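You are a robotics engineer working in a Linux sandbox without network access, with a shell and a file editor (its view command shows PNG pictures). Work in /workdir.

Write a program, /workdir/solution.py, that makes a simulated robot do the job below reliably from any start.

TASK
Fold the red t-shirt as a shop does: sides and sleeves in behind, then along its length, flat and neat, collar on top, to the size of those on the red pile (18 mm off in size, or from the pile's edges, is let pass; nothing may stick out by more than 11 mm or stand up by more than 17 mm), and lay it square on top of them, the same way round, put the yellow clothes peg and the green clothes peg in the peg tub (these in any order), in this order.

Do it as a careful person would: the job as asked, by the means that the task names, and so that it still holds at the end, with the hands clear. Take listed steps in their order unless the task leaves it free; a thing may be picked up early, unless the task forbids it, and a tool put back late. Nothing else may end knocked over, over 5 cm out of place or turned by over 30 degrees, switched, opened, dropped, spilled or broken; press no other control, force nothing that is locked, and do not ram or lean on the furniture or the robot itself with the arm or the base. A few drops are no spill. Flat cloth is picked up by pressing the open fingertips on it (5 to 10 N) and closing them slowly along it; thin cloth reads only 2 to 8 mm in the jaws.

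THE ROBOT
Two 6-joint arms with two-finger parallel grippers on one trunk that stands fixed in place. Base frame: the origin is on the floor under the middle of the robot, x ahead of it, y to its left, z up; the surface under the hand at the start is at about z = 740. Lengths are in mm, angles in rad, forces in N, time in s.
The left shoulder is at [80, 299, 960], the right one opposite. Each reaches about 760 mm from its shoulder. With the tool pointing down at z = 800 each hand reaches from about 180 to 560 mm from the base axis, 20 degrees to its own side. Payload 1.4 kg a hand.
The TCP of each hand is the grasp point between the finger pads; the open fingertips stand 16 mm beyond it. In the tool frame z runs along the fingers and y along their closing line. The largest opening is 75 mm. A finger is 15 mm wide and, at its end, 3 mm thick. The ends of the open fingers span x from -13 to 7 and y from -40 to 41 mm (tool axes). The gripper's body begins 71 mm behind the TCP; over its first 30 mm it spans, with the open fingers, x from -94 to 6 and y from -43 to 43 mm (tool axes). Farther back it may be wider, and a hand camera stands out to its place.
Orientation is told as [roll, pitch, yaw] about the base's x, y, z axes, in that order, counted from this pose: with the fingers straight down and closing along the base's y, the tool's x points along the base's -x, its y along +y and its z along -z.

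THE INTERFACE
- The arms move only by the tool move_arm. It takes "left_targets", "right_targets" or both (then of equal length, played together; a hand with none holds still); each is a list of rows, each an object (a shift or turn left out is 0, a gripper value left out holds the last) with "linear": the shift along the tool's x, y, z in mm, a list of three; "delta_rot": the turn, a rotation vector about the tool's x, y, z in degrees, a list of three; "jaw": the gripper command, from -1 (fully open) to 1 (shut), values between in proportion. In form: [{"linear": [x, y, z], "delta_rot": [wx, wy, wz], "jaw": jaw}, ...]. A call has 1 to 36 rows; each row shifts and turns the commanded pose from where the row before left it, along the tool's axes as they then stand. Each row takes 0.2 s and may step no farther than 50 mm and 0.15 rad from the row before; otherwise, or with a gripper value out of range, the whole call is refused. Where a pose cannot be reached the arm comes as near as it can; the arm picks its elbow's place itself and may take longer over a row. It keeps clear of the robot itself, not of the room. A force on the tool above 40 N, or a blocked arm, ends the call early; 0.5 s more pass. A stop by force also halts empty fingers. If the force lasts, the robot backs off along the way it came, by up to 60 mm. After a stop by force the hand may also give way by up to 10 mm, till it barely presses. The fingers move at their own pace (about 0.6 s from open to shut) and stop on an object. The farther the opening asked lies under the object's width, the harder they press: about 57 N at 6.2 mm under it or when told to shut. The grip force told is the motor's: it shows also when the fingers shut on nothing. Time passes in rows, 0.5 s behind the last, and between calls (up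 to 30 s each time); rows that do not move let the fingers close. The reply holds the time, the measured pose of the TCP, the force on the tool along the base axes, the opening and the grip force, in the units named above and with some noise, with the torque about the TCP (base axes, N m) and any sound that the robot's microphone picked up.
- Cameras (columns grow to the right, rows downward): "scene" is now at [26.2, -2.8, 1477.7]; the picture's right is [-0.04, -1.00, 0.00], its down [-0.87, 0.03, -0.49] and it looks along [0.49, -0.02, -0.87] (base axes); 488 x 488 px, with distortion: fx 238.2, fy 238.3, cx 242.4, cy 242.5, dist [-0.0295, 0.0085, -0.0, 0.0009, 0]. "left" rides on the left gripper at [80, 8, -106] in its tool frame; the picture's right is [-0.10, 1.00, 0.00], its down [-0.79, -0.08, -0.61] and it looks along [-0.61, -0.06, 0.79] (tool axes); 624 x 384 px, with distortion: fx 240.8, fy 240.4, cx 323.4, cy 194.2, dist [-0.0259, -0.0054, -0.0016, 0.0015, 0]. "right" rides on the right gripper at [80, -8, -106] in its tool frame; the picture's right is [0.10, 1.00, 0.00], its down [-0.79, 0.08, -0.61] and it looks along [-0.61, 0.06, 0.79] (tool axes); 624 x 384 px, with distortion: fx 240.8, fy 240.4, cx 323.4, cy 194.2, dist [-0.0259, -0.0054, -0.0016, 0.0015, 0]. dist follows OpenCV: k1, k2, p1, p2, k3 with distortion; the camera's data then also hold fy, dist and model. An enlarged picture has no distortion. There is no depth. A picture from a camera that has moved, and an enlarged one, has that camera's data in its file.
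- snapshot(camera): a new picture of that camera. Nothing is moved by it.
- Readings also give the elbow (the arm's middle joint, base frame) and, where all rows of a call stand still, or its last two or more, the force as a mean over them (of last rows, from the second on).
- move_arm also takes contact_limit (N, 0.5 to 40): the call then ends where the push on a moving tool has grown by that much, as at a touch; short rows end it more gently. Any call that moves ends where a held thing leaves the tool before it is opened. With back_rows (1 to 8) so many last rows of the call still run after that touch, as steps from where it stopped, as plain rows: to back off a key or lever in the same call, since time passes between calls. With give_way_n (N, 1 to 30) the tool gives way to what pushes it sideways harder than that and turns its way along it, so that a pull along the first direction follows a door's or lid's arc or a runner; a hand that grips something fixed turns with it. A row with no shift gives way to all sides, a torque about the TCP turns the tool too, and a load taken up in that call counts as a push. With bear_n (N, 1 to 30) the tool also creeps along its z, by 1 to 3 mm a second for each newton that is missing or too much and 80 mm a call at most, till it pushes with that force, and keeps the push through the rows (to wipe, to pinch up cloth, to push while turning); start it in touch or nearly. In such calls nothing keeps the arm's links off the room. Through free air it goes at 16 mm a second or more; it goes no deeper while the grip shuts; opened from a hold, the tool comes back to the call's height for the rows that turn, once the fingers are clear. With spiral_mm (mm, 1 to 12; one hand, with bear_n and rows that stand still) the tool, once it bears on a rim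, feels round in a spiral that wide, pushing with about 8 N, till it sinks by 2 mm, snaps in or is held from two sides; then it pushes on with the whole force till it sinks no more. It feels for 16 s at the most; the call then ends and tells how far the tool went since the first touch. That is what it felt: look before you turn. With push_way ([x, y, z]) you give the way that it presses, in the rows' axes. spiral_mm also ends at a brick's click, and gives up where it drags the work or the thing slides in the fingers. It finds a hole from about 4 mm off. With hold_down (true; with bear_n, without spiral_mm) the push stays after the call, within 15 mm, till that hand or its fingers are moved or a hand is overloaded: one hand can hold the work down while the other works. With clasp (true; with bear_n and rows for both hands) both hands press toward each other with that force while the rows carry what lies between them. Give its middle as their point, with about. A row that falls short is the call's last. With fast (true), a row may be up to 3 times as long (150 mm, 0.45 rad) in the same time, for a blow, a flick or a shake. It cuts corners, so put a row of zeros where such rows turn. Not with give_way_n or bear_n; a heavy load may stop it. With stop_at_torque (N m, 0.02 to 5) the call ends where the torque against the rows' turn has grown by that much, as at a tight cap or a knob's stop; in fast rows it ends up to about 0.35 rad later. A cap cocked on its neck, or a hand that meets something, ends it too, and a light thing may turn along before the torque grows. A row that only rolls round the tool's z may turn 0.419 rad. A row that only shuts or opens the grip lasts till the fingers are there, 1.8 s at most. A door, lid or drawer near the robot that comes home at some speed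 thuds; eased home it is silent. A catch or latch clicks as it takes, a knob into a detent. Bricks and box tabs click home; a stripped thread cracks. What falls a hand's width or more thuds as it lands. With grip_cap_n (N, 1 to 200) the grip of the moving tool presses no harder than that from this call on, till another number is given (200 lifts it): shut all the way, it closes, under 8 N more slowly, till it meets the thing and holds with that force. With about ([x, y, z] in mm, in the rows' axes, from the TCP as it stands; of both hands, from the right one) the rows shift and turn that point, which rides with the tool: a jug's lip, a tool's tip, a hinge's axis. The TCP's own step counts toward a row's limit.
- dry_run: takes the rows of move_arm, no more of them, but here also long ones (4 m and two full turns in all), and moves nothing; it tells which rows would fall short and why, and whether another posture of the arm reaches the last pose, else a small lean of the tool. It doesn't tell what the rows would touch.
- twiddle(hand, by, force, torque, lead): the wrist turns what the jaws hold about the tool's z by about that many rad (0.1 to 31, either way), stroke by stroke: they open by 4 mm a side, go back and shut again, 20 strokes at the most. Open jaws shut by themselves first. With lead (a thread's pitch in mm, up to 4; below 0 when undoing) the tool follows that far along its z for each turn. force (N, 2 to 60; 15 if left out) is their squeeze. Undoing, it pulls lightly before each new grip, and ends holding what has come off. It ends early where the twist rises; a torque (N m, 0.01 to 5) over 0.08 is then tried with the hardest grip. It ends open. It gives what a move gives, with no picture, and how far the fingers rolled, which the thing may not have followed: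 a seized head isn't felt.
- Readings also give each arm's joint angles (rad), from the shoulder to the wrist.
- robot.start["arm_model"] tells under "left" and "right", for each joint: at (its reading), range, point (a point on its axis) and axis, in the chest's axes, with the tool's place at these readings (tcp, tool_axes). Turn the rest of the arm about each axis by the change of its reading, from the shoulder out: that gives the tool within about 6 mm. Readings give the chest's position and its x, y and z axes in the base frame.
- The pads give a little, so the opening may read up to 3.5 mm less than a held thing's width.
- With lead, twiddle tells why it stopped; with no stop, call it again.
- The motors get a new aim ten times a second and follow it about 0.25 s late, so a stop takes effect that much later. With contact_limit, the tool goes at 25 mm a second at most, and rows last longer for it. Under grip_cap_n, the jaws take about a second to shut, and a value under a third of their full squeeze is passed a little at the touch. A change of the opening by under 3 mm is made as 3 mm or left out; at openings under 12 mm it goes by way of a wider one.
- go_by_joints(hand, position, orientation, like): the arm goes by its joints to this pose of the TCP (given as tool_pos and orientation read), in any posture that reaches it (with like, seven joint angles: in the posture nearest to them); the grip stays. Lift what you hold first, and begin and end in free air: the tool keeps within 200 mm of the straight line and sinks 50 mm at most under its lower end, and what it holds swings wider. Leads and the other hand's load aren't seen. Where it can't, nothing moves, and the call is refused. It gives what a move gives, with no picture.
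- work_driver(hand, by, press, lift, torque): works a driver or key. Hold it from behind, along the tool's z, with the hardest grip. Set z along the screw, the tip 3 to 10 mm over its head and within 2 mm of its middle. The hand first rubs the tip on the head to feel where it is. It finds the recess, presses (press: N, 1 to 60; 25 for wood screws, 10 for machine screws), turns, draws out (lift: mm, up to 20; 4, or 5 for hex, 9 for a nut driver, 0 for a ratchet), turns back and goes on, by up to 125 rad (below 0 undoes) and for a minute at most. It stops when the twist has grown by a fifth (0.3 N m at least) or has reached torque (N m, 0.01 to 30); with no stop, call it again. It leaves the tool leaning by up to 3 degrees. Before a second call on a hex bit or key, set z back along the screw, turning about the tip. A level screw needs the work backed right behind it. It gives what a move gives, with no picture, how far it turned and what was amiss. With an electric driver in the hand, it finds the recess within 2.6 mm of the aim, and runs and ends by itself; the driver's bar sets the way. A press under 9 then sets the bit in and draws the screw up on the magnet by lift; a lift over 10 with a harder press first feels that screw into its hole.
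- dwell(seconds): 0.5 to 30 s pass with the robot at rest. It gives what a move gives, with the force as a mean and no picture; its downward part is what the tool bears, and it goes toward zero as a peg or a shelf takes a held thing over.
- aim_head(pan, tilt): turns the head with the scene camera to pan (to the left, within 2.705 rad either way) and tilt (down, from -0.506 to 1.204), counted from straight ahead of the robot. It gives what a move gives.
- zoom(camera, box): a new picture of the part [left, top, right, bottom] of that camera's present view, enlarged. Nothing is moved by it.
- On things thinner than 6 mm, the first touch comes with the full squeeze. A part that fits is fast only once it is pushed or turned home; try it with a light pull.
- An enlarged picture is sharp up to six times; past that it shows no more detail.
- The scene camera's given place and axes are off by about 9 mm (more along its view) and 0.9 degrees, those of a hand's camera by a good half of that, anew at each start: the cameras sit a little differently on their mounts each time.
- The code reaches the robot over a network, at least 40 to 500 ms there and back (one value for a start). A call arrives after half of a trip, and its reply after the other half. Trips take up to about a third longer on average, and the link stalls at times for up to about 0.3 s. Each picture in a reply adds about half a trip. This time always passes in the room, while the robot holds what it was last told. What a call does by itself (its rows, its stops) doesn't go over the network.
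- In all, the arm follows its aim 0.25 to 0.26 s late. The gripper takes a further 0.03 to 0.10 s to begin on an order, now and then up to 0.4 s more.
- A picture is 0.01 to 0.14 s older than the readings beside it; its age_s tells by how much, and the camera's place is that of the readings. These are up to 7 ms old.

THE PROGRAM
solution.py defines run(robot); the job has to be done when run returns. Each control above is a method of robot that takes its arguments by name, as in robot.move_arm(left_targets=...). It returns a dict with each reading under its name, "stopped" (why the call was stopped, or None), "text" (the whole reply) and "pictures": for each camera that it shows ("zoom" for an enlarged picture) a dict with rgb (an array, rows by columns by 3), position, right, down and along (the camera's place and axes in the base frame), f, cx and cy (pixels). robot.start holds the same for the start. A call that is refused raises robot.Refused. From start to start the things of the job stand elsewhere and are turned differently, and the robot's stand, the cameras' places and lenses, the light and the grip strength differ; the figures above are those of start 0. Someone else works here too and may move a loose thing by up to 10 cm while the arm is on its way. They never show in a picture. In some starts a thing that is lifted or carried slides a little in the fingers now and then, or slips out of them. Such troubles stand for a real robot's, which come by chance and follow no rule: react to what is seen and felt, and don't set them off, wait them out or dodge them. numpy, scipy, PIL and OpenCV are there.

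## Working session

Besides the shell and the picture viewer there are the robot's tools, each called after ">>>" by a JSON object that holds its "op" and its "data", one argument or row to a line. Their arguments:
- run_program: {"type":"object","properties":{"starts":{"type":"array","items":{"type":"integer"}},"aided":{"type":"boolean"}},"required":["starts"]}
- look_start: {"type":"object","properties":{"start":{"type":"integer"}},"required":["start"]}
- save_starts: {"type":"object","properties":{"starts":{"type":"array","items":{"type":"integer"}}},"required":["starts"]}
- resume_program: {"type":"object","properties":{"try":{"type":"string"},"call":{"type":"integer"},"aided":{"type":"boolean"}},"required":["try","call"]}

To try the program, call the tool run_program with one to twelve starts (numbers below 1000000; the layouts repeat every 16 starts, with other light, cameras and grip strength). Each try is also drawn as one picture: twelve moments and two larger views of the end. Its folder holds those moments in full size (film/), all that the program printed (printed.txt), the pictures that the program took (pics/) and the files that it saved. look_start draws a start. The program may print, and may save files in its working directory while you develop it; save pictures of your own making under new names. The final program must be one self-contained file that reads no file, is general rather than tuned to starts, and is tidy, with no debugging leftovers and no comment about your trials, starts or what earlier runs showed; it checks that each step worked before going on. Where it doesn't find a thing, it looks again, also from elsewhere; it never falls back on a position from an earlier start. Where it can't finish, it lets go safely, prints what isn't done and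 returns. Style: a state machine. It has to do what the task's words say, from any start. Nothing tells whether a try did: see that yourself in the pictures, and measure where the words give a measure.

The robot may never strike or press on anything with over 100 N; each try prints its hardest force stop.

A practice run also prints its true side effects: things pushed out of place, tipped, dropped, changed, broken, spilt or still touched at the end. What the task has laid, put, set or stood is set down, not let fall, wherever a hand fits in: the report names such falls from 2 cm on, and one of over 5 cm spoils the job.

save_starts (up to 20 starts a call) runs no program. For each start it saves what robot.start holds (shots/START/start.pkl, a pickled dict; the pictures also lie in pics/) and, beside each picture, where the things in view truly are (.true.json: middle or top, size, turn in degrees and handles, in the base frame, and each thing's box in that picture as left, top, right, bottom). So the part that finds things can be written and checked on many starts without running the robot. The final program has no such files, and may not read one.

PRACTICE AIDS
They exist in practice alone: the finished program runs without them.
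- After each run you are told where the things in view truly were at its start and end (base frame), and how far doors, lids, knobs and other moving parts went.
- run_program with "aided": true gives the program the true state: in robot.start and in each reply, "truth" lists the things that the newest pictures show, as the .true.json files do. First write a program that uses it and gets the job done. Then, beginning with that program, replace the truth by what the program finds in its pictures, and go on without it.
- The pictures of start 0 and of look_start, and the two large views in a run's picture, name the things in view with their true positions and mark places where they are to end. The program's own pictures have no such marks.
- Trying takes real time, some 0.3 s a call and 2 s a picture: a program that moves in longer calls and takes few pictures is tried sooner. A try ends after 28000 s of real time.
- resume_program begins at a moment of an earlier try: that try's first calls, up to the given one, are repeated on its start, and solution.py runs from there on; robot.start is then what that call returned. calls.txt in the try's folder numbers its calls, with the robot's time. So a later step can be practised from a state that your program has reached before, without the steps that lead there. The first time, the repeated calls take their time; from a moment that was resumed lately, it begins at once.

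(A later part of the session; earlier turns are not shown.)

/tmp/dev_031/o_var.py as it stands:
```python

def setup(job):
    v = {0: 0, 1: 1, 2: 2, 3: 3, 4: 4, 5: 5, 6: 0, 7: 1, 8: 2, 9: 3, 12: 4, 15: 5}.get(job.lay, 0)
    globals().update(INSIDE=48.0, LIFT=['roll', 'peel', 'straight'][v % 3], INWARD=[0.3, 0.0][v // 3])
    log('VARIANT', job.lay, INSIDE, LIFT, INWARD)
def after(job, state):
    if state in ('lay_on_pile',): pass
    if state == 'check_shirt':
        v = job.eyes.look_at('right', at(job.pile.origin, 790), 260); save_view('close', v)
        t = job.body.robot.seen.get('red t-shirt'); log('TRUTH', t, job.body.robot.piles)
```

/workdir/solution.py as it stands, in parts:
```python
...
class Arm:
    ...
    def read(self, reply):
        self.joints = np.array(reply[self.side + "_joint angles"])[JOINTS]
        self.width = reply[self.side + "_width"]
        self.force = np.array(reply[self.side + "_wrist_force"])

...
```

```bash
cd /workdir; sed -n 370,442p dev/f1_core.py; cat dev/f3_hands.py
```

```text
    def run(self, tracks, widths=None, settle=True, **options):
        """Runs joint tracks, each joint commanded ahead by its friction for as long as it turns."""
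        commands = {}
        for side, track in tracks.items():
            arm = self.arms[side]
            steps = np.diff([arm.joints] + list(track), axis=0)
            commands[side] = [q + arm.friction(q) * np.clip(step / 0.003, -1, 1) for q, step in zip(track, steps)]
            commands[side] += [commands[side][-1], track[-1]] if settle else [track[-1]]
        reply = self.send(commands, {s: list(w) + [w[-1]] * 2 for s, w in (widths or {}).items()}, **options)
        for side, track in tracks.items():
            self.arms[side].aim = track[-1]
        return reply

    def follow(self, paths, widths=None, yield_by=1.8, **options):
        """Takes the fingertips through poses, one a row. Where a pose is out of reach, the attitude gives."""
        tracks = {s: [self.arms[s].reach(pose, yield_by) for pose in paths[s]] for s in paths}
        return self.run(tracks, widths, **options)

    def glide(self, goals, step=25.0, widths=None, **options):
        """Straight lines to poses."""
        starts = {side: self.arms[side].goal() for side in goals}
        strides = [stride(starts[side], goals[side]) for side in goals]
        count = int(max(max(length / step, angle / 0.09) for length, angle in strides)) + 1
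        paths = {s: [blend(starts[s], goals[s], (i + 1) / count) for i in range(count)] for s in goals}
        return self.follow(paths, {s: [w] * count for s, w in (widths or {}).items()}, **options)

    def route(self, goals):
        """Joint tracks through free air, which arch where a hand would dip on the way."""
        ends, count = {}, 1
        for side, goal in goals.items():
            arm = self.arms[side]
            ends[side] = arm.reach(goal, 1.0)
            length, angle = stride(arm.goal(), goal)
            count = max(count, int(max(length / 38, angle / 0.11, np.abs(ends[side] - arm.aim).max() / 0.12)) + 1)
        tracks = {}
        for side, goal in goals.items():
            arm, tracks[side] = self.arms[side], []
            floor = min(arm.goal()[0][2], goal[0][2])
            for share in fractions(count):
                q = arm.aim + (ends[side] - arm.aim) * share
                point, tool = arm.pose(q)
                raised = arm.solve((at(point, floor), tool), 1.0) if point[2] < floor - 3 else None
                tracks[side].append(q if raised is None else raised)
        return tracks

    def travel(self, goals, widths=None, **options):
        tracks = self.route(goals)
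        return self.run(tracks, {s: [w] * len(tracks[s]) for s, w in (widths or {}).items()}, **options)

    def allows(self, side, above, below):
        """Whether the robot would take a hand through free air to one pose, and from there to another."""
        arm = self.arms[side]
        try:
            track = self.route({side: above})[side][::-2][::-1] + [arm.reach(below, 0.3)]
        except Barred:
            return False
        poses = [arm.command] + [arm.chain(q)[:2] for q in track]
        rows = [step_row(before, after) for before, after in zip(poses, poses[1:])]
        return "fall short" not in self.robot.dry_run(**{side + "_targets": rows})["text"]

    def grip(self, sides, opening, **options):
        """Sets the opening of some hands and leaves the arms as they are."""
        for side in sides:
            self.arms[side].opening = opening
        return self.take(self.robot.move_arm(**{s + "_targets": [{"jaw": jaw(opening)}] for s in sides}, **options))


def step_row(before, after):
    return {"linear": (before[1].T @ (after[0] - before[0])).tolist(),
            "delta_rot": np.degrees(turn_vector(before[1].T @ after[1])).tolist()}




# ---------------------------------------------------------------- pinching, holding and sliding

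PINCH_FORCE = 7.0
# A ridge of the shirt's front and back reads more than this in the jaws; at the open hem the front may come alone.
RIDGE_THICKNESS = {"left": 2.65, "right": 2.45}

STRIP_WIDTH = 208.0      # between the two side folds
TAUT = 14.0              # the hands are told to stand this much farther apart than their grips
HANG_SLOPE = 0.07        # the hand at the shoulder is held higher, for the sleeve
SIDE_WAY = np.array([[247, 416], [243, 392], [137, 347], [0, 220.0]])   # from the turning point, and over the table
FRONT_WAY = 221.0        # from the turning point back to the left fold
FRONT_DIPS = (28, 14)    # of the left and the right hand on that way
TURN_AT = STRIP_WIDTH / 2 - 7 - FRONT_WAY
SPREAD = 3.0             # at the cross fold each hand pulls outward by this much

PUSH_FORCE, PUSH_HEIGHT, PUSH_LEAN, STROKE = 1.3, 15.0, 0.35, 100.0
PILE_SIDES = ((128, -0.1), (104, -0.075), (128, 0), (104, 0.075))   # how far each is from the middle, and off square
PILE_GYRATION, TURNING_RADIUS = 115.0, 500.0
ANGLE_WEIGHT = 70.0      # the distance that counts as much as a turn of one rad

PEG_GRIP, PEG_LIFT = 28.0, 76.0
TUB_TILT = 0.28          # a hand that is tipped farther than this meets the tub's rim


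def pinch_poses(arm, spots, yaw, pitch=0.0, z=CLOTH, skew=0.6):
    """Poses for a pinch that the arm's reach and the base plate allow, those nearest to a wanted one first.

    spots holds places on the table, the better ones first; each pose comes with the index of its place.
    """
    choices = np.array(list(product(range(len(spots)), np.arange(-skew, skew + 0.01, 0.1), np.arange(-0.5, 0.88, 0.05))))
    for index, turned, tip in choices[np.argsort(np.sum(((choices - [0, 0, pitch]) / [3, 0.3, 0.35]) ** 2, axis=1))]:
        point, tool = at(spots[int(index)], z + 7 * abs(np.sin(tip))), attitude(yaw + turned, tip)
        q = arm.solve((point + 35 * UP, tool))
        q = q if q is None else arm.solve((point + at(6 * heading(arm.outward(point)), 0), tool))
        if q is not None:
            push = arm.give(q, -1.15 * PINCH_FORCE * UP)
            if arm.clears_plate(q + push + arm.friction(q) * np.clip(push / 0.003, -1, 1)):
                yield int(index), (point, tool)


def pinch(body, poses, opening, force):
    """Presses the open fingertips on the cloth, closes them along it and lifts a little."""
    body.travel({s: (point + 35 * UP, tool) for s, (point, tool) in poses.items()}, dict.fromkeys(poses, opening))
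    for s, (p, t) in poses.items(): log('pinch', s, p, np.degrees(facing(t)))  # DEV
    heights = [24, 14, 7, 2] + [0] * 11
    forces = force * np.r_[0, 0, 0, 0, 0.3, 0.6, np.linspace(0.85, 1.15, 9)]
    widths = np.r_[[opening] * 6, np.linspace(opening, 0, 7), 0, 0]
    tracks = {}
    for side, (point, tool) in poses.items():
        arm = body.arms[side]
        angles = [arm.reach((point + height * UP, tool), 0.3) for height in heights]
        tracks[side] = [q + arm.give(q, -push * UP) for q, push in zip(angles, forces)]
    body.run(tracks, dict.fromkeys(poses, widths), settle=False)
    for s in poses: log('closed', s, body.arms[s].pose()[0] - poses[s][0], body.arms[s].width, body.arms[s].force)  # DEV
    body.follow({s: [(point + height * UP, tool) for height in (0, 8, 16)] for s, (point, tool) in poses.items()})


def pinch_up(body, side, spots, yaw, skew=0.6):
    """Pinches up flat cloth at the first of some spots that the hand can get at, and returns that spot's index."""
    arm, misses = body.arms[side], 0
    for index, pose in islice(pinch_poses(arm, spots, yaw, skew=skew), 14):
        try:
            pinch(body, {side: pose}, 38 + 8 * misses, PINCH_FORCE + misses)
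        except Barred:
            continue
        if arm.holds(RIDGE_THICKNESS[side] if misses < 2 else 1):
            return index
        body.grip([side], 38)
        misses += 1
        if misses == 3:
            raise Trouble(f"the {side} hand's pinch takes no cloth")
    raise Barred(f"the {side} hand cannot get at the shirt")


def withdraw(body, sides, opening=22.0):
    """Opens the fingers and draws them back along themselves."""
    body.grip(sides, opening)
    paths = {}
    for side in sides:
        point, tool = body.arms[side].goal()
        paths[side] = [(point - tool[:, 2] * back + rise * UP, tool)
                       for back, rise in ((10, 0), (22, 2), (30, 15), (30, 45), (30, 75))]
    body.follow(paths)


def carry(body, paths):
    """Takes the cloth along paths with both hands, and checks that they still have it."""
    body.follow(paths)
    err(body, *SIDES)  # DEV
    if not all(arm.holds() for arm in body.arms.values()):
        raise Trouble("the shirt slipped out of a hand")


class SideFold:
    """Both hands' grips on the line of the left fold, and the ways that they take it.

    grips holds the u of the two grips; ridge is the line's direction in the left hand's axes.
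    A way gives, for a fraction of it, the line's middle, its direction and its length.
    """

    def __init__(self, body, lane, grips, ridge):
        self.body, self.lane, self.ridge = body, lane, ridge
        self.middle, self.span, self.along = np.mean(grips), np.ptp(grips), at(heading(lane.angle), 0)
        self.ends = [body.arms[side].goal()[0] for side in SIDES]
        self.tools = {side: arm.goal()[1] for side, arm in body.arms.items()}

    def over(self, out, height):
        """A place over the lane, so far to the left of where the hands turn back."""
        return at(self.lane.world([self.middle, TURN_AT + out]), TABLE + height)

    def hang(self, t):
        """Up, till the shirt hangs free."""
        line, centre, early = self.ends[1] - self.ends[0], np.mean(self.ends, axis=0), min(1, 2 * t)
        direction = at(heading(bearing(line) + t * wrap(self.lane.angle - bearing(line))),
                       (1 - early) * line[2] / self.span + early * HANG_SLOPE)
        return (centre + (self.over(*SIDE_WAY[0]) - centre) * [t, t, min(1, 1.3 * t)], direction,
                np.interp(t, [0, 1], [np.linalg.norm(line), self.span + TAUT]))

    def lay_side(self, t):
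        """Down to the right, so that the right sleeve and side come to lie face down."""
        marks = np.r_[0, np.cumsum(np.linalg.norm(np.diff(SIDE_WAY, axis=0), axis=1))]
        out, height = (np.interp(t * marks[-1], marks, column) for column in SIDE_WAY.T)
        return self.over(out, height), self.along + np.interp(height, [290, 395], [0, HANG_SLOPE]) * UP, self.span + TAUT

    def lay_front(self, t):
        """Back to the left, which lays the front over them. The way dips, so that the left side trails in under it."""
        height = np.interp(t, [0, 1], [SIDE_WAY[-1, 1], 13]) + 10 * np.sin(np.pi * t)
        left, right = np.multiply(FRONT_DIPS, np.interp(t, [0.3, 0.68, 1], [0, 1, 0]))
        return (self.over(t * FRONT_WAY, height - (left + right) / 2), self.along + (left - right) / self.span * UP,
                self.span + np.interp(t, [0.8, 1], [TAUT, 5]))

    def sweep(self, way, count, left, right, straight=1.0):
        """Goes along a way while the hands turn to two attitudes (yaw from the lane's, pitch and lean).

        The left hand is turned from its attitude so that the ridge in it stays straight, less so if that is barred.
        """
        tools = {side: attitude(self.lane.angle + yaw, *tips) for side, (yaw, *tips) in zip(SIDES, (left, right))}
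        bend = straight * cross(tools["left"] @ self.ridge, self.along)
        for change in (bend, bend / 2, 0 * bend, -0.2 * self.along):
            ends = dict(tools, left=turn(change) @ tools["left"])
            paths = {side: [] for side in SIDES}
            for t in fractions(count):
                centre, direction, length = way(t)
                for side, sign in zip(SIDES, SIGNS):
                    paths[side].append((centre - sign * length / 2 * unit(direction), swing(self.tools[side], ends[side], t)))
            try:
                carry(self.body, paths)
            except Barred:
                log('barred', change * 100)  # DEV
                continue
            self.tools = ends
            return
        raise Barred("the hands cannot take the shirt along the lane")


class Hold:
    """Both hands' grips on a line across the shirt; the frame lies in the middle of that line.

    A knot is the frame's x, y, z and angle, and how far the fingers tip toward the collar and toward each other.
    """

    def __init__(self, body, frame):
        goals = {side: arm.goal() for side, arm in body.arms.items()}
        self.body = body
        self.grips = {s: frame.local(goals[s][0]) + [0, sign * SPREAD] for s, sign in zip(SIDES, SIGNS)}
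        self.tools = {s: spun(goals[s][1], -frame.angle) for s in SIDES}
        self.knot = [*frame.origin, np.mean([goals[s][0][2] for s in SIDES]), frame.angle, 0, 0]

    def move(self, knots, step):
        """Goes through knots; where an arm is barred, the fingers trail less."""
        for ease in (0, 0.15, 0.3):
            paths = {s: [] for s in SIDES}
            for x, y, z, angle, trail, inward in resample([self.knot, *knots], step):
                for s, sign in zip(SIDES, SIGNS):
                    tool = spun(tipped(self.tools[s], [trail - ease, -sign * inward]), angle)
                    paths[s].append((at(Frame((x, y), angle).world(self.grips[s]), z), tool))
            try:
                carry(self.body, paths)
            except Barred:
                log('barred', ease)  # DEV
                continue
            self.knot = knots[-1]
            return
        raise Barred("the hands cannot carry the shirt there")

    def release(self):
        """Opens the fingers and takes them off the fold sideways."""
        self.body.grip(SIDES, 30)
        across, paths = Frame((0, 0), self.knot[3]).axes[1], {}
        for side, sign in zip(SIDES, SIGNS):
            point, tool = self.body.arms[side].goal()
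            paths[side] = [(point + at(sign * out * across, rise), tool)
                           for out, rise in ((10, 3), (22, 8), (34, 18), (42, 45), (42, 80))]
        self.body.follow(paths)


def slide(body, start, end, z, force):
    """Presses the right hand's open fingertips on a stack and slides it from one frame to another.

    The soft arm is commanded ahead by the pull that this takes; where it still falls short, it pulls harder.
    """
    arm = body.arms["right"]
    farthest = max(start, end, key=lambda frame: arm.range_to(frame.origin))
    short = max(0, arm.range_to(farthest.origin) - 560)
    grip = farthest.local(farthest.origin - short * heading(arm.outward(farthest.origin)))
    knots = np.array([[*frame.world(grip), z, frame.angle] for frame in (start, end)])
    yaw = np.average([arm.outward(knot) - knot[3] for knot in knots],
                     weights=[max(arm.range_to(knot) - 450, 20) for knot in knots])
    way, pull = unit(knots[1, :2] - knots[0, :2]), 0.3 * (force + 3.5)
    knots[1, :2] += 4 * way

    def pose(knot):
        return knot[:3], attitude(yaw + knot[3], np.clip((arm.range_to(knot) - 470) / 230, 0, 0.6))

    def pressed(pose, pull=0.0):
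        q = arm.reach(pose, 0.5)
        return q + arm.give(q, at(pull * way, -force))

    def above(pose, heights):
        return [arm.reach((pose[0] + height * UP, pose[1]), 0.5) for height in heights]

    first = pose(knots[0])
    body.travel({"right": (first[0] + 70 * UP, first[1])}, {"right": 70})
    body.run({"right": above(first, (40, 20, 8)) + [pressed(first)] * 2}, settle=False)
    astray = (arm.pose()[0] - first[0])[:2]
    goal = knots[1, :2] + astray
    log('pressed', arm.pose()[0] - first[0], arm.force)  # DEV
    knots[1, :2] += astray / 2
    path = [pressed(pose(knot), pull) for knot in resample(knots, 16)]
    body.run({"right": [pressed(first, share * pull) for share in (0.4, 0.8)] + path}, settle=False)
    for _ in range(3):
        miss = (goal - arm.pose()[0][:2]) @ way
        log('drag miss', goal - arm.pose()[0][:2], round(pull, 1), arm.force)  # DEV
        if miss < 5:
            break
        pull += min(miss, 12) / 9
        body.run({"right": [pressed(pose(knots[1]), pull)] * 2}, settle=False)
    log('drag end', goal - arm.pose()[0][:2], arm.force)  # DEV
    body.run({"right": [pressed(arm.pose())] + above(arm.pose(), (0, 10, 30, 70))})


class Push:
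    """A stroke that takes the pile toward a frame; quarter counts the push's direction from the pile's u.

    The pile goes straight ahead of the fingers, so it is steered in a gentle curve, for as far as the arm can follow.
    """

    def __init__(self, arm, start, end, quarter, height):
        depth, slant = PILE_SIDES[quarter]
        self.turned, self.height = quarter * np.pi / 2 + slant, height
        first, wanted = Frame(start.origin, start.angle + self.turned), wrap(end.angle - start.angle)
        ahead, aside = Frame(first.origin, first.angle + wanted / 2).local(end.origin)
        length = max(ahead - 0.1 * abs(aside), 1)
        off, most, t = bearing(first.local(end.origin)), length / TURNING_RADIUS, np.linspace(0, 1, int(length / 15) + 2)
        spins = np.clip(wanted + np.linspace(-0.3, 0.3, 13), -most, most)
        swerves = np.clip((off - spins / 2) * np.pi ** 2 / 2, np.abs(spins) - most, most - np.abs(spins))
        best = np.argmin(np.hypot(length * (off - spins / 2 - swerves * 2 / np.pi ** 2), ANGLE_WEIGHT * (spins - wanted)))
        angles = (first.angle + spins[best] * t + swerves[best] * np.sin(np.pi * t) / np.pi)[t * length < STROKE + 7]
        steps = heading((angles[1:] + angles[:-1]) / 2).T * length * t[1]
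        self.frames = [Frame(*place) for place in zip(np.cumsum([first.origin, *steps], axis=0), angles)]
        self.touch = np.array([-depth, -np.diff(angles).mean() / (length * t[1]) * PILE_GYRATION ** 2])
        side = np.copysign(1, wrap(arm.outward(first.world(self.touch)) - first.angle))
        self.hand = attitude(side * np.pi / 2, 0, -side * PUSH_LEAN)
        solved = (arm.solve(self.pose(index), 0.2) for index in range(len(self.frames)))
        self.track = list(takewhile(lambda q: q is not None, solved))

    def pose(self, index, gap=0.0, rise=0.0):
        """The hand's pose at a step of the way, or one drawn back and up from that."""
        frame = self.frames[index]
        return at(frame.world(self.touch - [gap, 0]), TABLE + self.height + rise), spun(self.hand, frame.angle)

    def pile(self, index):
        return Frame(self.frames[index].origin, self.frames[index].angle - self.turned)


def shove(body, start, end, height):
    """Pushes the pile one stroke toward a frame, with the right hand's shut fingers set low against one of its sides.

    Returns where the pile should then be.
    """
    arm = body.arms["right"]
    for quarter in (3, 1, 0, 2):
        push = Push(arm, start, end, quarter, height)
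        last = len(push.track) - 1
        if last < 2:
            continue
        pressed = [q + arm.give(q, at(PUSH_FORCE * frame.axes[0], 0)) for q, frame in zip(push.track, push.frames)]
        try:
            body.travel({"right": push.pose(0, 32, 120)}, {"right": 0})
            body.follow({"right": [push.pose(0, 32, rise) for rise in (85, 56, 34, 19, 9, 4)]}, yield_by=0.3)
            log('shove', start.origin, round(np.degrees(start.angle), 1), 'turned', round(np.degrees(push.turned)), last, len(push.frames) - 1, 'offset', round(push.touch[1]), 'to', push.pile(last).origin, round(np.degrees(push.pile(last).angle), 1)); err(body, "right")  # DEV
            body.run({"right": [arm.reach(push.pose(0, *back), 0.3) for back in ((23, 3), (15, 2), (7, 1))] + pressed})
        except Barred:
            log('barred')  # DEV
            body.travel({"right": (at(arm.goal()[0], TABLE + 135), arm.goal()[1])})
            continue
        short = (push.pose(last)[0] - arm.pose()[0])[:2] @ push.frames[last].axes[0]
        log('shoved', arm.pose()[0] - push.pose(last)[0], arm.force, np.degrees(turn_vector(arm.pose()[1] @ push.pose(last)[1].T)))  # DEV
        body.follow({"right": [push.pose(last, *back) for back in ((8, 2), (22, 7), (32, 25), (32, 70), (32, 120))]})
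        if short > 25:
            raise Trouble("the fingers stuck on the way")
        return push.pile(last)
    raise Barred("the hand cannot get at the pile's side")


def peg_poses(arm, frame, z, grip):
    """The poses for holding a peg that lies at a frame on the level z, each after how awkward it is.

    grip is the hand's attitude on a peg that lies along x.
    """
    for yaw in (frame.angle, frame.angle + np.pi):
        twist = abs(wrap(yaw - arm.outward(frame.origin)))
        point, tool = at(frame.origin, z + 6 * abs(grip[2, 0])), spun(grip, yaw)
        q = arm.solve((point - [8, 0, 2], tool), 0.55) if twist < 2.0 else None
        if q is not None and arm.solve((point + PEG_LIFT * UP, arm.pose(q)[1]), 0.3) is not None:
            pose = point, arm.pose(q)[1]
            yield stride((point, tool), pose)[1] + 0.05 * twist + 0.03 * stride(arm.goal(), pose)[1], pose


def unspun(tool):
    return spun(tool, -facing(tool)[0])


def peg_rest(arm, goal, level, grip):
    """How awkward it is to set a peg down at a goal, and the pose for that or None."""
    eased = upright(grip, TUB_TILT)
    cost, pose = min(peg_poses(arm, goal, level, eased), key=lambda option: option[0], default=(9, None))
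    return cost + np.linalg.norm(turn_vector(grip.T @ eased)), pose


def peg_grip(body, peg, z, goal, level):
    """The pose in which the left hand best takes a peg on the level z, to set it down at a goal."""
    arm, options, barred = body.arms["left"], [], []
    for pitch, lean in product(np.arange(-0.5, 0.51, 0.125), (0, -0.25, 0.25)):
        for cost, pose in peg_poses(arm, peg, z, attitude(0, pitch, lean)):
            cost = 0.3 * abs(pitch) + 2 * (abs(lean) + cost) + peg_rest(arm, goal, level, unspun(pose[1]))[0]
            options.append((cost, pose))
    for _, (point, tool) in sorted(options, key=lambda option: option[0]):
        if all(stride((point, tool), other)[1] > 0.1 for other in barred):
            if body.allows("left", (point + PEG_LIFT * UP, tool), (point - [5, 0, 5], tool)):
                return point, tool
            barred.append((point, tool))
    raise Barred("the hand cannot get at the peg")
```

```bash
cd /workdir; cat dev/f4_job.py
```

```text
# ---------------------------------------------------------------- the job

PARK = {"left": (np.array([290.0, 230, 930]), attitude(-0.2)), "right": (np.array([230.0, -540, 930]), attitude(-0.9))}
COLLAR_PART = 250.0     # from the collar to the cross fold
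RIDGE = 44.0            # of the cloth on each side of the cross fold, this much stands between the fingers
INSIDE = 48.0           # the cross fold is pinched this far from the edges
INWARD = 0.3            # fingers tipped toward each other by this much keep the hanging sides folded
CREEP = 0.018           # on a pile that is pushed, a shirt creeps ahead by this share of the way
FETCH_FORCE = 13.0
UNDONE = {"shirt": "the shirt is not folded and laid on the pile", "pile": "the pile is not back in its place",
          **{colour: f"the {colour} peg is not in the tub" for colour in PEGS}}


class Job:
    """The steps of the job. Each raises Trouble if it finds that it has not worked."""

    def __init__(self, robot):
        self.body = Body(robot)
        self.eyes = Eyes(self.body)
        self.left, self.right = self.body.arms["left"], self.body.arms["right"]
        self.shirt = self.home = self.pile = self.tub = self.lane = self.strip = self.load = None
        self.fold = self.hold = None
        self.pegs, self.push_height = {}, PUSH_HEIGHT
        self.undone = {"shirt", *PEGS}

    # ------------------------------------------------------------ looking

    def park(self, sides=SIDES):
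        self.body.travel({side: PARK[side] for side in sides})

    def gather(self):
        """Draws in a hand that stands far out to its side, so that it does not sweep the room on its way to the table."""
        for (side, arm), sign in zip(self.body.arms.items(), SIGNS):
            (point, tool), parked = arm.goal(), arm.outward(PARK[side][0])
            if sign * (arm.outward(point) - parked) > 0.6:
                for angle in (arm.outward(point), parked):
                    self.body.travel({side: (at(arm.base + 180 * heading(angle), TABLE + 220), tool)})

    def views(self, side, spots, depth, margin):
        """The scene camera's view of some spots, then a hand camera's from over each, with the scene's between."""
        for spot in spots:
            yield self.eyes.close_up(spots, margin)
            try:
                yield self.eyes.look_at(side, at(spot, TABLE + 20), depth)
            except Barred:
                continue

    def seek(self, name, find, views):
        for view in views:
            found = find(view)
            seen(name, view, found)  # DEV
            if found is not None:
                return found
        raise Trouble(f"the {name} is not to be seen")

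    def left_views(self):
        side = 240 if self.tub is None else max(240, self.tub.origin[1] + 40)
        if self.left.goal()[0][2] < TABLE + 130:
            yield self.eyes.hand_view("left")
        yield from self.views("left", [(300, 200), (480, 190), (260, 90), (330, side), (560, 80)], 380, 190)

    def see_tub(self):
        self.tub = self.seek("tub", find_tub, self.left_views())

    def see_peg(self, colour):
        self.pegs[colour] = self.seek(colour + " peg", lambda view: find_peg(view, colour), self.left_views())

    def pile_views(self, middle):
        return self.views("right", middle + np.array([[0, 0], [-70, 0], [70, 40]]), 400, 150)

    def see_pile(self, middle):
        """Finds the pile near a point: by its own top shirt, or by the print of the shirt laid on it."""
        def find(view):
            if self.load:
                return find_loaded_pile(view, self.load, Frame(middle, self.pile.angle))
            return find_pile(view, self.strip.frame if self.strip else self.shirt)

        self.park()
        self.pile = self.seek("pile", find, self.pile_views(middle))

    # ------------------------------------------------------------ getting ready

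    def calibrate(self):
        """Finds the spread shirt, and on it how the arms and the cameras truly stand."""
        body, eyes = self.body, self.eyes
        self.gather()
        self.park()
        aims = ((-0.3, 1.0), (-0.1, 1.1), (-0.5, 0.9))
        shirt = self.seek("spread shirt", find_flat_shirt, (eyes.aim(*aim) for aim in aims))
        overview, middle, shots = eyes.close_up(shirt.world(SHIRT)), shirt.origin[1], []
        for side, corners in (("right", ((320, max(middle - 250, -480)), (600, 0))),
                              ("left", ((310, -190), (540, min(middle + 330, 170))))):
            arm = body.arms[side]
            for pose in survey_poses(arm, shirt, *corners, 12):
                try:
                    body.travel({side: pose}, {side: OPEN})
                except Barred:
                    continue
                shots.append((side, arm.joints, eyes.hand_picture(side)))
            self.park([side])
            eyes.fit_mount(side, [picture for hand, _, picture in shots if hand == side])
        self.shirt, misfits = eyes.fit_arms(shots, shirt)
        log('misfit', misfits, 'shirt', self.shirt.origin, np.degrees(self.shirt.angle))  # DEV
        if np.median(misfits) > 9:
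            raise Trouble("the hands' pictures of the shirt do not agree")
        eyes.fit_scene(overview, self.shirt)
        eyes.scene()

    def survey(self):
        """Finds the pile and the tub, and picks a lane for the folding that both hands reach."""
        self.see_pile(self.shirt.world([170, -400]))
        self.home = self.pile
        self.see_tub()
        left_edge = min(17, rim(self.tub, TUB)[:, 1].min() - 30)
        hem = max(205, self.shirt.origin[0] - 45)
        slant = (hem - 205) / 500
        self.lane = Frame((hem, left_edge - STRIP_WIDTH / 2 + 200 * slant), -slant)

    def clear_lane(self):
        """Sets aside any peg that lies in the lane."""
        def gap(peg):
            return room(self.lane.place(Frame((245, 0), 0)), (510, STRIP_WIDTH), rim(peg, PEG))

        for colour in PEGS:
            self.see_peg(colour)
        for colour in PEGS:
            if gap(self.pegs[colour]) > 16:
                continue
            others = np.vstack([rim(self.tub, TUB)] + [rim(self.pegs[c], PEG) for c in PEGS if c != colour])
            nearest = np.clip(self.shirt.origin[0], 235, 268) + 45
            spots = [Frame(xy, 0) for xy in product(np.arange(nearest, 420, 10),
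                                                    self.tub.origin[1] + np.arange(-100, 135, 10))]
            spot = max(spots, key=lambda s: min(gap(s) - 10, room(s, (90, 50), others), 25)
                       - 0.02 * distance(s, self.pegs[colour]))
            self.move_peg(colour, lambda _: spot, TABLE)
            if gap(self.pegs[colour]) < 10:
                raise Trouble(f"the {colour} peg still lies in the way")

    # ------------------------------------------------------------ the shirt

    def take_shirt(self):
        """Pinches the line of the left fold: the left hand at the hem, the right hand at the shoulder."""
        body, left, right = self.body, self.left, self.right
        self.park()
        shirt, share = fit_pattern(self.eyes.close_up(self.shirt.world(SHIRT), 110), Outline([SHIRT]), self.shirt, 120)
        log('shirt again', self.shirt.local(shirt.origin), np.degrees(shirt.angle - self.shirt.angle), share)  # DEV
        if share > 0.5 and distance(shirt, self.shirt) > 8:
            self.shirt = shirt
        shirt, top, us = self.shirt, np.array([450, STRIP_WIDTH / 2]), np.arange(13, 46, 4.0)
        hem = us[pinch_up(body, "left", [shirt.world([u, top[1]]) for u in us], shirt.angle, 0.9)]
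        ridge = left.goal()[1].T @ at(heading(shirt.angle), 0)
        point = at(np.maximum(left.goal()[0][:2] + [3, 0], [215, -np.inf]), CLOTH + 30)
        body.glide({"left": (point, attitude(self.shirt.angle, -0.3, -0.7))})
        for _ in range(4):
            pull = next(d for d in range(400) if right.range_to(shirt.world(top - [d, 0])) < 632)
            if not pull:
                break
            point, shirt = self.draw_nearer(point, shirt, top, pull + 12)
        shoulder = shirt.world(top)
        for lean in (-0.9, -1.05, None):
            try:
                pinch_up(body, "right", [shoulder], 0.7 * right.outward(shoulder) + 0.3 * shirt.angle)
                break
            except Barred:
                if lean is None:
                    raise
                body.glide({"left": (left.goal()[0] + [0, 12, 0], attitude(self.shirt.angle, -0.3, lean))})
        self.fold = SideFold(body, self.lane, (hem, top[0]), ridge)

    def draw_nearer(self, point, shirt, top, pull):
        """Draws the shirt by its hem, back and then up, and looks where its shoulder has come to."""
        heights = np.arange(330.0)
        hanging = np.sqrt(heights ** 2 + 340 * heights)
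        gains = hanging - 170 * np.arcsinh(hanging / 170)
        back = min(pull, point[0] - 215)
        height = np.interp(np.interp(point[2] - CLOTH, heights, gains) + pull - back, gains, heights)
        point = at(point[:2] - [back, 0], CLOTH + height)
        self.body.glide({"left": (point, attitude(self.shirt.angle, -0.3, -0.7))})
        guess = shirt.place(Frame((-pull, 0), 0))
        outward = self.right.outward(guess.world(top))
        self.body.travel({"right": (at(guess.world(top) - 100 * heading(outward - 0.1), CLOTH + 130),
                                    attitude(outward - 0.2, 0.2))})
        corner = Outline([SHIRT], lambda u, v: (u > 300) & (v > 50))
        shirt, share = fit_pattern(self.eyes.hand_view("right"), corner, guess, 70, 0.4)
        log('upper', point, guess.world(top), shirt.world(top), np.degrees(shirt.angle), share)  # DEV
        return point, shirt if share > 0.3 else guess

    def fold_sides(self):
        """Hangs the shirt from the left fold and lays it down to and fro, so that both sides come to lie behind."""
        fold = self.fold
        fold.sweep(fold.hang, 15, (0, 0, -0.7), (0.3, 0.5, 0))
        fold.sweep(fold.lay_side, 10, (0, -0.1, -0.95), (0.15, 0.5, 0))
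        fold.sweep(fold.lay_front, 13, (0, -0.4, -0.3), (0.3, 0.55, -0.2), straight=0)
        withdraw(self.body, SIDES)
        self.see_strip()

    def see_strip(self):
        self.park()
        view = self.eyes.close_up(self.lane.world(rectangle(500, 260) + [250, 0]))
        self.strip = strip = Strip(view, self.lane, self.pile)
        seen('strip', view, strip.frame); log('strip widths', strip.widths, 'length', strip.length, strip.collar, 'edges', strip.edges(245))  # DEV
        if strip.length < 440 or strip.widths.min() < 160 or strip.widths.max() > 250:
            raise Trouble("the sides of the shirt did not fold in")

    def fetch_pile(self):
        """Slides the pile up beside the shirt, where both hands reach over it."""
        outline = self.strip.frame.world(self.strip.outline)
        goal = Frame((max(335, self.shirt.origin[0] + 55), 0), max(self.strip.frame.angle, 0) + 0.05)
        beside = goal.local(outline)
        goal = goal.place(Frame((0, beside[np.abs(beside[:, 0]) < 140, 1].min() - PILE[1] / 2 - 14), 0))
        if "pile" not in self.undone:
            self.see_pile(self.pile.origin)
            self.home = self.pile
            self.undone.add("pile")
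        for attempt in range(5):
            off = goal.relate(self.pile)
            log('pile off', off.origin, np.degrees(off.angle))  # DEV
            if attempt and abs(off.origin[0]) < 10 and -12 < off.origin[1] < 10 and abs(off.angle) < 0.07:
                return
            aim = goal.place(Frame((0, -min(4, distance(goal, self.pile) / 40)), 0))
            slide(self.body, self.pile, aim, PILE_TOP, FETCH_FORCE)
            self.see_pile(aim.origin)
        if distance(goal, self.pile) > 30:
            raise Trouble("the pile does not come beside the shirt")

    def take_middle(self):
        """Pinches up all layers across the middle of the strip; the first pinch only raises the ridge."""
        body, frame, u = self.body, self.strip.frame, self.strip.collar - COLLAR_PART
        edges = self.strip.edges(u)
        half = max(np.ptp(edges) / 2 - INSIDE, 48)
        line = frame.place(Frame((u, edges.mean()), 0))
        poses = {side: (at(line.world([0, sign * half]), CLOTH + 5), attitude(line.angle - sign * np.pi / 2, 0.5))
                 for side, sign in zip(SIDES, SIGNS)}
        body.travel({s: (poses[s][0] + at(25 * sign * line.axes[1], 90), poses[s][1]) for s, sign in zip(SIDES, SIGNS)})
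        for attempt, force in enumerate((8, 10, 10)):
            pinch(body, poses, 66, force)
            log('grip widths', [arm.width for arm in body.arms.values()])  # DEV
            if attempt and all(arm.holds(5.7 if attempt == 1 else 4.5) for arm in body.arms.values()):
                self.hold = Hold(body, line)
                return
            body.grip(SIDES, 66)
        raise Trouble("the pinch does not take all layers of the shirt")

    def lay_on_pile(self):
        """Lifts the strip by its middle, so that it doubles, and lays it on the pile from the collar end on."""
        creep = CREEP * self.pile.local(self.home.origin)
        hold, pile, hang = self.hold, self.pile.place(Frame(-creep, 0.03)), COLLAR_PART - RIDGE
        line, collar = Frame(hold.knot[:2], hold.knot[3]), PILE[0] / 2 + 10

        def over_lane(u, height, trail, inward):
            return [*line.world([u, 0]), TABLE + height, line.angle, trail, inward * INWARD]

        def over_pile(back, height, trail, inward):
            return [*pile.world([collar - back * hang, 0]), PILE_TOP + height * hang, pile.angle, trail, inward * INWARD]

        back = max(-200, 245 - line.origin[0])
        hold.move([over_lane(-40, 90, 0.1, 0.3), over_lane(back + 60, 130, 0.2, 0.5), over_lane(back, 130, 0.3, 0.5),
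                   over_lane(back + 90, 235, 0.2, 1), over_lane(back + 110, 281, 0.2, 1)], 24)
        shot(self, 'c2')  # DEV
        hold.move([over_pile(0.08, 1.17, 0.3, 1), over_pile(-0.07, 1.15, 0.3, 1)], 22)
        shot(self, 'c3')  # DEV
        hold.move([over_pile(*knot) for knot in ((-0.04, 1.0, 0.3, 1), (0.26, 0.885, 0.3, 1), (0.61, 0.6, 0.35, 0.8),
                                                 (0.91, 0.25, 0.35, 0.3), (1.02, 0.06, 0.35, 0))], 16)
        hold.release()

    def check_shirt(self):
        """Measures the folded shirt against the pile."""
        self.park()
        pile = self.pile
        self.load = self.seek("shirt's print", lambda view: find_load(view, pile), self.pile_views(pile.origin))
        view = self.eyes.close_up(pile.world(rectangle(*PILE)), 50)
        seen('load', view, pile)  # DEV
        outline = pile.local(cloth_outline(view, PILE_TOP + 8))
        log('packet', outline.min(axis=0), outline.max(axis=0), np.ptp(outline, axis=0), 'print', self.load.points.mean(axis=0))  # DEV
        if ((np.abs(outline).max(axis=0) > np.divide(PILE, 2) + 22).any()
                or np.abs(self.load.points.mean(axis=0) - PILE_PRINT).max() > 28):
            raise Trouble("the shirt does not lie square on the pile")
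        self.undone.discard("shirt")

    def return_pile(self):
        """Pushes the pile, with the shirt on it, back to where it stood."""
        self.see_pile(self.pile.origin)
        for _ in range(12):
            log('home off', self.home.relate(self.pile).origin, np.degrees(self.home.relate(self.pile).angle))  # DEV
            if distance(self.home, self.pile) < 20:
                break
            try:
                self.pile = shove(self.body, self.pile, self.home, self.push_height)
            except Barred:
                log('shove barred')  # DEV
                break
            except Trouble:
                self.push_height += 3
                raise
            self.see_pile(self.pile.origin)
        if distance(self.home, self.pile) > 38 or abs(self.home.relate(self.pile).angle) > 0.4:
            raise Trouble("the pile is not back in its place")
        self.undone.discard("pile")

    # ------------------------------------------------------------ the pegs

    def take_peg(self, colour, goal, level):
        """Grips a peg, after a last look from just above it, and lifts it. Returns the hand's attitude on it."""
        body, arm = self.body, self.left
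        for attempt in range(6):
            peg = self.pegs[colour]
            point, tool = peg_grip(body, peg, TUB_FLOOR if room(self.tub, TUB, peg.origin) < 0 else TABLE, goal, level)
            above = point + PEG_LIFT * UP, tool
            if attempt and np.less(stride(arm.goal(), above), (14, 0.25)).all():
                break
            body.travel({"left": above}, {"left": 48})
            self.see_peg(colour)
        else:
            raise Trouble(f"the {colour} peg does not stay in view")
        log('peg pose', point, np.degrees(facing(tool)), tool[:, 2] * 100)  # DEV
        body.follow({"left": [(point + height * UP, tool) for height in (60, 45, 30, 18, 8, 0)]})
        err(body, "left")  # DEV
        body.grip(["left"], 0, grip_cap_n=PEG_GRIP)
        body.follow({"left": [(point + share * PEG_LIFT * UP, tool) for share in fractions(4)]})
        if not arm.holds(10):
            raise Trouble(f"the {colour} peg is not in the fingers")
        return unspun(tool)

    def move_peg(self, colour, find_goal, level):
        """Carries a peg low to a goal and sets it down there. find_goal is told whether to look afresh."""
        body, arm, goal = self.body, self.left, find_goal(False)
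        grip = self.take_peg(colour, goal, level)
        for attempt in range(5):
            pose = peg_rest(arm, goal, level + 2, grip)[1]
            if pose is None:
                raise Trouble(f"the place for the {colour} peg is out of reach")
            point, tool = pose
            above = at(point, TABLE + 2 + PEG_LIFT), tool
            if attempt and np.less(stride(arm.goal(), above), (12, 0.15)).all():
                break
            body.travel({"left": above})
            goal = find_goal(True)
            if not arm.holds(10):
                raise Trouble(f"the {colour} peg slipped out of the fingers")
        else:
            raise Trouble(f"the place for the {colour} peg does not stay in view")
        point = point + PEG[0] / 2 * abs((tool @ grip.T)[2, 0]) * UP
        body.follow({"left": [(point + share * (above[0] - point), tool) for share in (0.85, 0.66, 0.48, 0.3, 0.14, 0)]})
        err(body, "left")  # DEV
        body.grip(["left"], arm.width + 13, grip_cap_n=200)
        body.follow({"left": [(point + height * UP, tool) for height in (12, 30, 55, 85)]})
        self.see_peg(colour)

    def in_tub(self, colour):
        return bool((np.abs(self.tub.local(rim(self.pegs[colour], PEG))) < np.divide(TUB, 2) + 4).all())

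    def berth(self, colour, afresh):
        """The place for a peg along one side of the tub: the side that the other peg leaves free."""
        if afresh:
            self.see_tub()
        other = next(self.pegs[c] for c in PEGS if c != colour)
        away = other.origin if room(self.tub, TUB, other.origin) < 0 else self.left.base
        return self.tub.place(Frame((0, -np.copysign(16, self.tub.local(away)[1])), 0))

    def put_pegs(self):
        """Puts pegs in the tub till both are seen to lie there."""
        self.park()
        for moves in range(len(PEGS) + 1):
            self.see_tub()
            for colour in PEGS:
                self.see_peg(colour)
            outside = [colour for colour in PEGS if not self.in_tub(colour)]
            self.undone = self.undone.difference(PEGS).union(outside)
            if not outside:
                return
            if moves < len(PEGS):
                self.move_peg(outside[0], partial(self.berth, outside[0]), TUB_FLOOR)
        raise Trouble("a peg does not lie in the tub")

    # ------------------------------------------------------------ ending

    def let_go(self):
        """Sets down what the hands hold, opens them and takes them clear."""
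        def ground(point, tool):
            lowest = min(0, ((HAND_PARTS[:, :3] - TIP) @ tool[2] - HAND_PARTS[:, 3] - 15).min())
            for frame, size, level in ((self.pile, np.add(PILE, 40), PILE_TOP + 12), (self.tub, np.add(TUB, 20), TUB_RIM)):
                if frame is not None and room(frame, size, point) < 0:
                    return level - lowest
            return TABLE + 6 - lowest

        def shift(sides, height):
            goals = {side: self.body.arms[side].goal() for side in sides}
            if goals:
                self.body.glide({s: (at(point, height(point, tool)), tool) for s, (point, tool) in goals.items()})

        self.body.wait(0.6)
        holding = [side for side, arm in self.body.arms.items() if arm.holds()]
        for step in (lambda: shift(holding, ground), lambda: self.body.grip(SIDES, 45, grip_cap_n=200),
                     lambda: shift(SIDES, lambda point, _: max(point[2], TABLE + 150)),
                     lambda: self.park(["left"]), lambda: self.park(["right"])):
            try:
                step()
            except (Trouble, self.body.robot.Refused):
                continue


# state: (tries, the state that follows, the state to go on with when all tries have failed)
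STATES = {
    "calibrate": (2, "survey", None),
    "survey": (2, "clear_lane", None),
    "clear_lane": (3, "take_shirt", "take_shirt"),
    "take_shirt": (2, "fold_sides", "put_pegs"),
    "fold_sides": (1, "fetch_pile", "put_pegs"),
    "fetch_pile": (2, "take_middle", "return_pile"),
    "take_middle": (2, "lay_on_pile", "return_pile"),
    "lay_on_pile": (1, "check_shirt", "check_shirt"),
    "check_shirt": (1, "return_pile", "return_pile"),
    "return_pile": (3, "put_pegs", "put_pegs"),
    "put_pegs": (5, None, None),
}


def run(robot):
    job, state, failures = Job(robot), "calibrate", 0
    while state:
        tries, following, fallback = STATES[state]
        try:
            getattr(job, state)()
            state, failures = following, 0
        except (Trouble, robot.Refused) as trouble:
            print(f"{state}: {str(trouble)[:200]}")
            job.let_go()
            state, failures = (state, failures + 1) if failures + 1 < tries else (fallback, 0)
    job.let_go()
    print("Not done: " + "; ".join(UNDONE[part] for part in sorted(job.undone)) + "." if job.undone else "Done.")
```

```bash
cd /workdir; cat dev/o_var.py dev/o_base.py dev/o_plain.py dev/mk.py
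```

```text
def setup(job): log('VARIANT', job.lay)
def top(job, name):
    t = job.body.robot.seen.get('red t-shirt'); log('TOP', name, t and t['top_z'])
    P = job.body.robot.piles.get(True)
    if t and P:
        F = Frame(P['centre'], np.radians(P['yaw'] + 90)); f = lambda p: np.r_[F.local(np.array(p)), p[2]].round().astype(int).tolist()
        log('REL', name, 'centre', f(t['centre']), 'corners', [f(p) for p in t['corners']], 'own', [f(p) for p in t['own_corners']])
def side(job, name):
    try:
        yaw = job.pile.angle - np.pi / 2
        job.body.travel({'left': (at(job.pile.world([0, 190]), 850), attitude(yaw + 0.15, 1.15))})
        save_view(name, job.eyes.hand_view('left'))
    except Barred as e: log('side barred', e)
_check = Job.check_shirt
def check_shirt(job):
    try: _check(job)
    finally:
        top(job, 'laid'); side(job, 'side1'); job.park(['left'])
Job.check_shirt = check_shirt
def after(job, state):
    if state == 'return_pile':
        v = job.eyes.look_at('right', at(job.pile.origin, 790), 260); save_view('close', v); top(job, 'end')


# ================================================================ DEV
import pickle, time, base64, zlib, traceback
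np.set_printoptions(precision=1, suppress=True, linewidth=200)
LOGF = open('log.txt', 'a'); JOB = []; COUNT = [0]
def log(*a):
    print(*a, file=LOGF, flush=True)
class Spy:
    def __init__(self, robot):
        self._r = robot; self.start = robot.start; self.Refused = robot.Refused; self.n = 0; self.t = robot.start.get('time_s', 0); self.seen = {}; self.piles = {}; self.note(robot.start.get('truth'))
    def note(self, truth):
        for t in truth or []:
            old = self.seen.get(t['name'])
            if old and 'peg' in t['name'] and 'centre' in t and np.linalg.norm(np.subtract(old['centre'], t['centre'])) > 4: log('      moved', t['name'], old['centre'], t['centre'], t.get('yaw'), t.get('tilt'))
            self.seen[t['name']] = t
            if 'folded' in t['name']: self.piles[t['centre'][2] > 760] = t
    def __getattr__(self, name):
        f = getattr(self._r, name)
        def g(**k):
            r = f(**k); self.n += 1
            if name == 'dry_run' and 'every row' in r['text']: return r
            rows = max([len(v) for kk, v in k.items() if kk.endswith('targets')] + [0])
            opts = {kk: v for kk, v in k.items() if not kk.endswith('targets')}
            t = r.get('time_s', self.t); self.t = t
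            extra = [l for l in r['text'].split('\n') if not l.startswith(('left_', 'right_', 'left joints', 'right joints', 'chest', 'head', 'time_s', 'truth'))]
            st = ''
            if 'left_width' in r and name in ('move_arm', 'dwell', 'go_by_joints'):
                st = ' '.join(f"{s[0]}:w{r[s+'_width']} F{r[s+'_wrist_force']}" for s in SIDES if s + '_targets' in k or name != 'move_arm')
            log(f"  #{self.n} t={t} {name} {rows or ''} {opts or ''} {st} {r['stopped'] or ''} {' | '.join(extra)[:300] if name not in ('snapshot','zoom') else ''}")
            self.note(r.get('truth'))
            return r
        return g
def save_view(name, v):
    cv2.imwrite(name + '.jpg', v.rgb[:, :, ::-1], [cv2.IMWRITE_JPEG_QUALITY, 93]); pickle.dump(vars(v), open(name + '.pkl', 'wb'))
def err(body, *sides):
    for side in sides:
        a = body.arms[side]; p, R = a.pose(); g, G = a.goal()
        log(f"{side} at {p} err {p-g} w {a.width} tool z {R[:,2]*100}")
def true_frame(job, t, turn=0):
    T0 = job.true0; S = getattr(job, 'shirt0', None) or job.shirt or T0
    return S.place(T0.relate(Frame(t['centre'], np.radians(t['yaw'] + turn))))
def seen(name, view, found):
    job = JOB[0]; R = job.body.robot; COUNT[0] += 1; tag = f"v{COUNT[0]:02d}_{name.replace(' ', '_').replace(chr(39), '')}"; save_view(tag, view); s = ''
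    t = R.piles.get(True) if name == 'pile' else R.seen.get({'tub': 'peg tub'}.get(name, name.replace(' peg', ' clothes peg')))
    if t and found is not None and 'yaw' in t and job.true0:
        e = true_frame(job, t, 90 * (name == 'pile')).relate(found); s = f"ERR {e.origin} {np.degrees(wrap(2 * e.angle) / 2):.1f}"
    if name in ('strip', 'load') and 'red t-shirt' in R.seen and job.true0:
        t = R.seen['red t-shirt']; F = found if name == 'strip' else job.pile; f = lambda p: np.r_[F.local(job.shirt0.world(job.true0.local(np.array(p)))), p[2]].round().astype(int).tolist()
        s = f"top_z {t['top_z']} neck {f(t['neck']) if t.get('neck') else None} own {[f(p) for p in t.get('own_corners', [])]}"
    if name == 'pile': s += ' ' + str([(p['centre'][:2], p['yaw']) for k, p in sorted(R.piles.items(), reverse=True)])
    log('seen', tag, 'scene' if view.place[2] > 1400 else 'hand', found if not isinstance(found, Frame) else f"{found.origin} {np.degrees(found.angle):.1f}", s)
def shot(job, name, hands=(), box=((190, 90), (700, 90), (190, -400), (700, -400))):
    save_view(name, job.eyes.close_up(np.array(box), 20))
    for s in hands: save_view(name + s, job.eyes.hand_view(s))
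    t = job.body.robot.seen.get('red t-shirt')
    if t: log(name, 'truth', 'top', t['top_z'], 'neck', t.get('neck'), 'own', np.array(t.get('own_corners', 0)).astype(int).tolist())
def pack(v):
    if isinstance(v, Outline): return None
    if isinstance(v, (Frame, Strip, Hold, SideFold)): return ('@' + type(v).__name__, {k: pack(x) for k, x in vars(v).items() if k != 'body'})
    return {k: pack(x) for k, x in v.items()} if isinstance(v, dict) else v
def unpack(v, body):
    if isinstance(v, tuple) and len(v) == 2 and isinstance(v[0], str) and v[0][0] == '@':
        o = object.__new__(globals()[v[0][1:]]); vars(o).update(unpack(v[1], body))
        if v[0] in ('@Hold', '@SideFold'): o.body = body
        return o
    return {k: unpack(x, body) for k, x in v.items()} if isinstance(v, dict) else v
def mark(job, name):
    state = dict(arms={s: dict(vars(a)) for s, a in job.body.arms.items()}, eyes=(job.eyes.shift, job.eyes.spin), n=job.body.robot.n,
                 job=pack({k: v for k, v in vars(job).items() if k not in ('body', 'eyes', 'left', 'right')}))
    pickle.dump(state, open('state_' + name + '.pkl', 'wb')); log('=====', name, job.body.robot.n, job.body.robot.t, 'wall', int(time.time()) % 100000)
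HEMS = [(197,-104),(188,-188),(248,-257),(234,-245),(234,-295),(264,-282),(184,-245),(200,-200),(234,-95),(194,-100),(184,-245),(234,-245),(284,-195),(234,-245),(192,-98),(256,-90)]
def layout_of(robot):
    T = {t['name']: t for t in robot.start.get('truth') or []}
    if not T: return -1
    C = np.array(T['red t-shirt']['own_corners'])[:2, :2].mean(0)
    c = [i for i, h in enumerate(HEMS) if np.linalg.norm(C - h) < 3]
    if set(c) == {9, 14}: return min(c, key=lambda i: np.linalg.norm(C - HEMS[i]))
    if len(c) > 1:
        g = T['green clothes peg']['centre'][0] if 'green clothes peg' in T else 0
        c = [{342: 3, 269: 11, 379: 13, 281: 6, 301: 10}[min((342, 269, 379, 281, 301), key=lambda v: abs(v - g))]]
    return c[0] if c else -1
def run(robot):
    robot = Spy(robot); job = Job(robot); JOB[:] = [job]; state, failures = 'calibrate', 0; job.true0 = None; job.lay = -1
    if robot.start['time_s'] < 1:
        t = robot.seen.get('red t-shirt'); job.lay = layout_of(robot)
        if t: hem = np.array(t['own_corners'])[:2, :2].mean(0); job.true0 = Frame(hem, bearing(np.array(t['neck'][:2]) - hem))
    else:
        saved = min(SAVED, key=lambda s: sum(np.abs(s['arms'][h]['joints'] - np.array(robot.start[h + '_joint angles'])[JOINTS]).sum() for h in SIDES))
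        for h in SIDES: vars(job.body.arms[h]).update(saved['arms'][h])
        job.eyes.shift, job.eyes.spin = saved['eyes']; robot.n = saved['n']; vars(job).update(unpack(saved['job'], job.body)); state = saved['step']; job.eyes.scene()
    setup(job)
    while state:
        tries, following, fallback = STATES[state]
        try:
            mark(job, state); getattr(job, state)()
            if state == 'calibrate': job.shirt0 = job.shirt
            after(job, state)
            state, failures = following, 0
        except (Trouble, robot.Refused) as trouble:
            print(f"{state}: {str(trouble)[:150]}"); log('TROUBLE', state, trouble); log(traceback.format_exc()[-600:]); save_view('trouble_' + state, job.eyes.scene())
            job.let_go()
            state, failures = (state, failures + 1) if failures + 1 < tries else (fallback, 0)
    mark(job, 'end'); job.let_go()
    print('t', robot.t, 'undone', list(job.undone))
def after(job, state): pass
def hook(*a): pass
def setup(job): pass
"""mk.py [OVERLAY [RUN STEP]...] : solution.py from the parts; without an overlay the final form"""
import sys,glob,pickle,base64,zlib,os,re
D='/workdir/dev/'
text=''.join(open(D+p+'.py').read() for p in ('f1_core','f2_see','f3_hands','f4_job'))
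if len(sys.argv)<2:
    text=''.join(l for l in text.splitlines(True) if not l.rstrip().endswith('# DEV'))
else:
    S=[]
    for run,step in zip(sys.argv[2::2],sys.argv[3::2]):
        out=[]
        for d in sorted(glob.glob(f'/workdir/runs/{run}*'),key=lambda d:int(re.findall(r'\d+',d)[-1])):
            f=f'{d}/state_{step}.pkl'
            if not os.path.exists(f): continue
            s=pickle.load(open(f,'rb')); s['step']=step
            moves=[int(l.split()[0]) for l in open(d+'/calls.txt') if l.split()[-1] in('move_arm','dwell','aim_head') and int(l.split()[0])<=s['n']]
            s['n']=moves[-1]; S.append(s); out.append(f"{os.path.basename(d)}:{s['n']}")
        print(step,*out)
    text+=open(D+'o_base.py').read()+f"\nSAVED = pickle.loads(zlib.decompress(base64.b64decode({base64.b64encode(zlib.compress(pickle.dumps(S)))!r})))\n"+open(D+sys.argv[1]+'.py').read()
open('/workdir/solution.py','w').write(text)
```

```bash
cd /workdir; python3 dev/mk.py o_var; python3 -c "import ast;ast.parse(open('solution.py').read())"; ls dev
```

```text
build.py
cal.py
cal2.pkl
cal2.py
cal3.py
cal4.py
clear.py
clear2.py
devlog.py
e1.py
e10.py
e11.py
e12.py
e13.py
e14.py
e15.py
e2.py
e3.py
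e4.py
e5.py
e6.py
e7.py
e8.py
e9.py
f1_core.py
f2_see.py
f3_hands.py
f4_job.py
fake.py
kin.py
lanev.py
layouts.py
ld.py
lib0.py
lib1.py
log.txt
m2.py
mk.py
mont.py
o_base.py
o_cyc.py
o_dry.py
o_dry2.py
o_lay.py
o_plain.py
o_var.py
old
onpile.py
p1_core.py
p2_cloth.py
piles.py
rect.py
sides.py
strips.py
sumr.py
t_bow.py
t_cal.py
t_col.py
t_fake.py
t_ik.py
t_pile.py
t_probe.py
t_push.py
t_reach.py
t_reg.py
t_see.py
t_sh.py
t_strip.py
tmpl.py
tops.py
```

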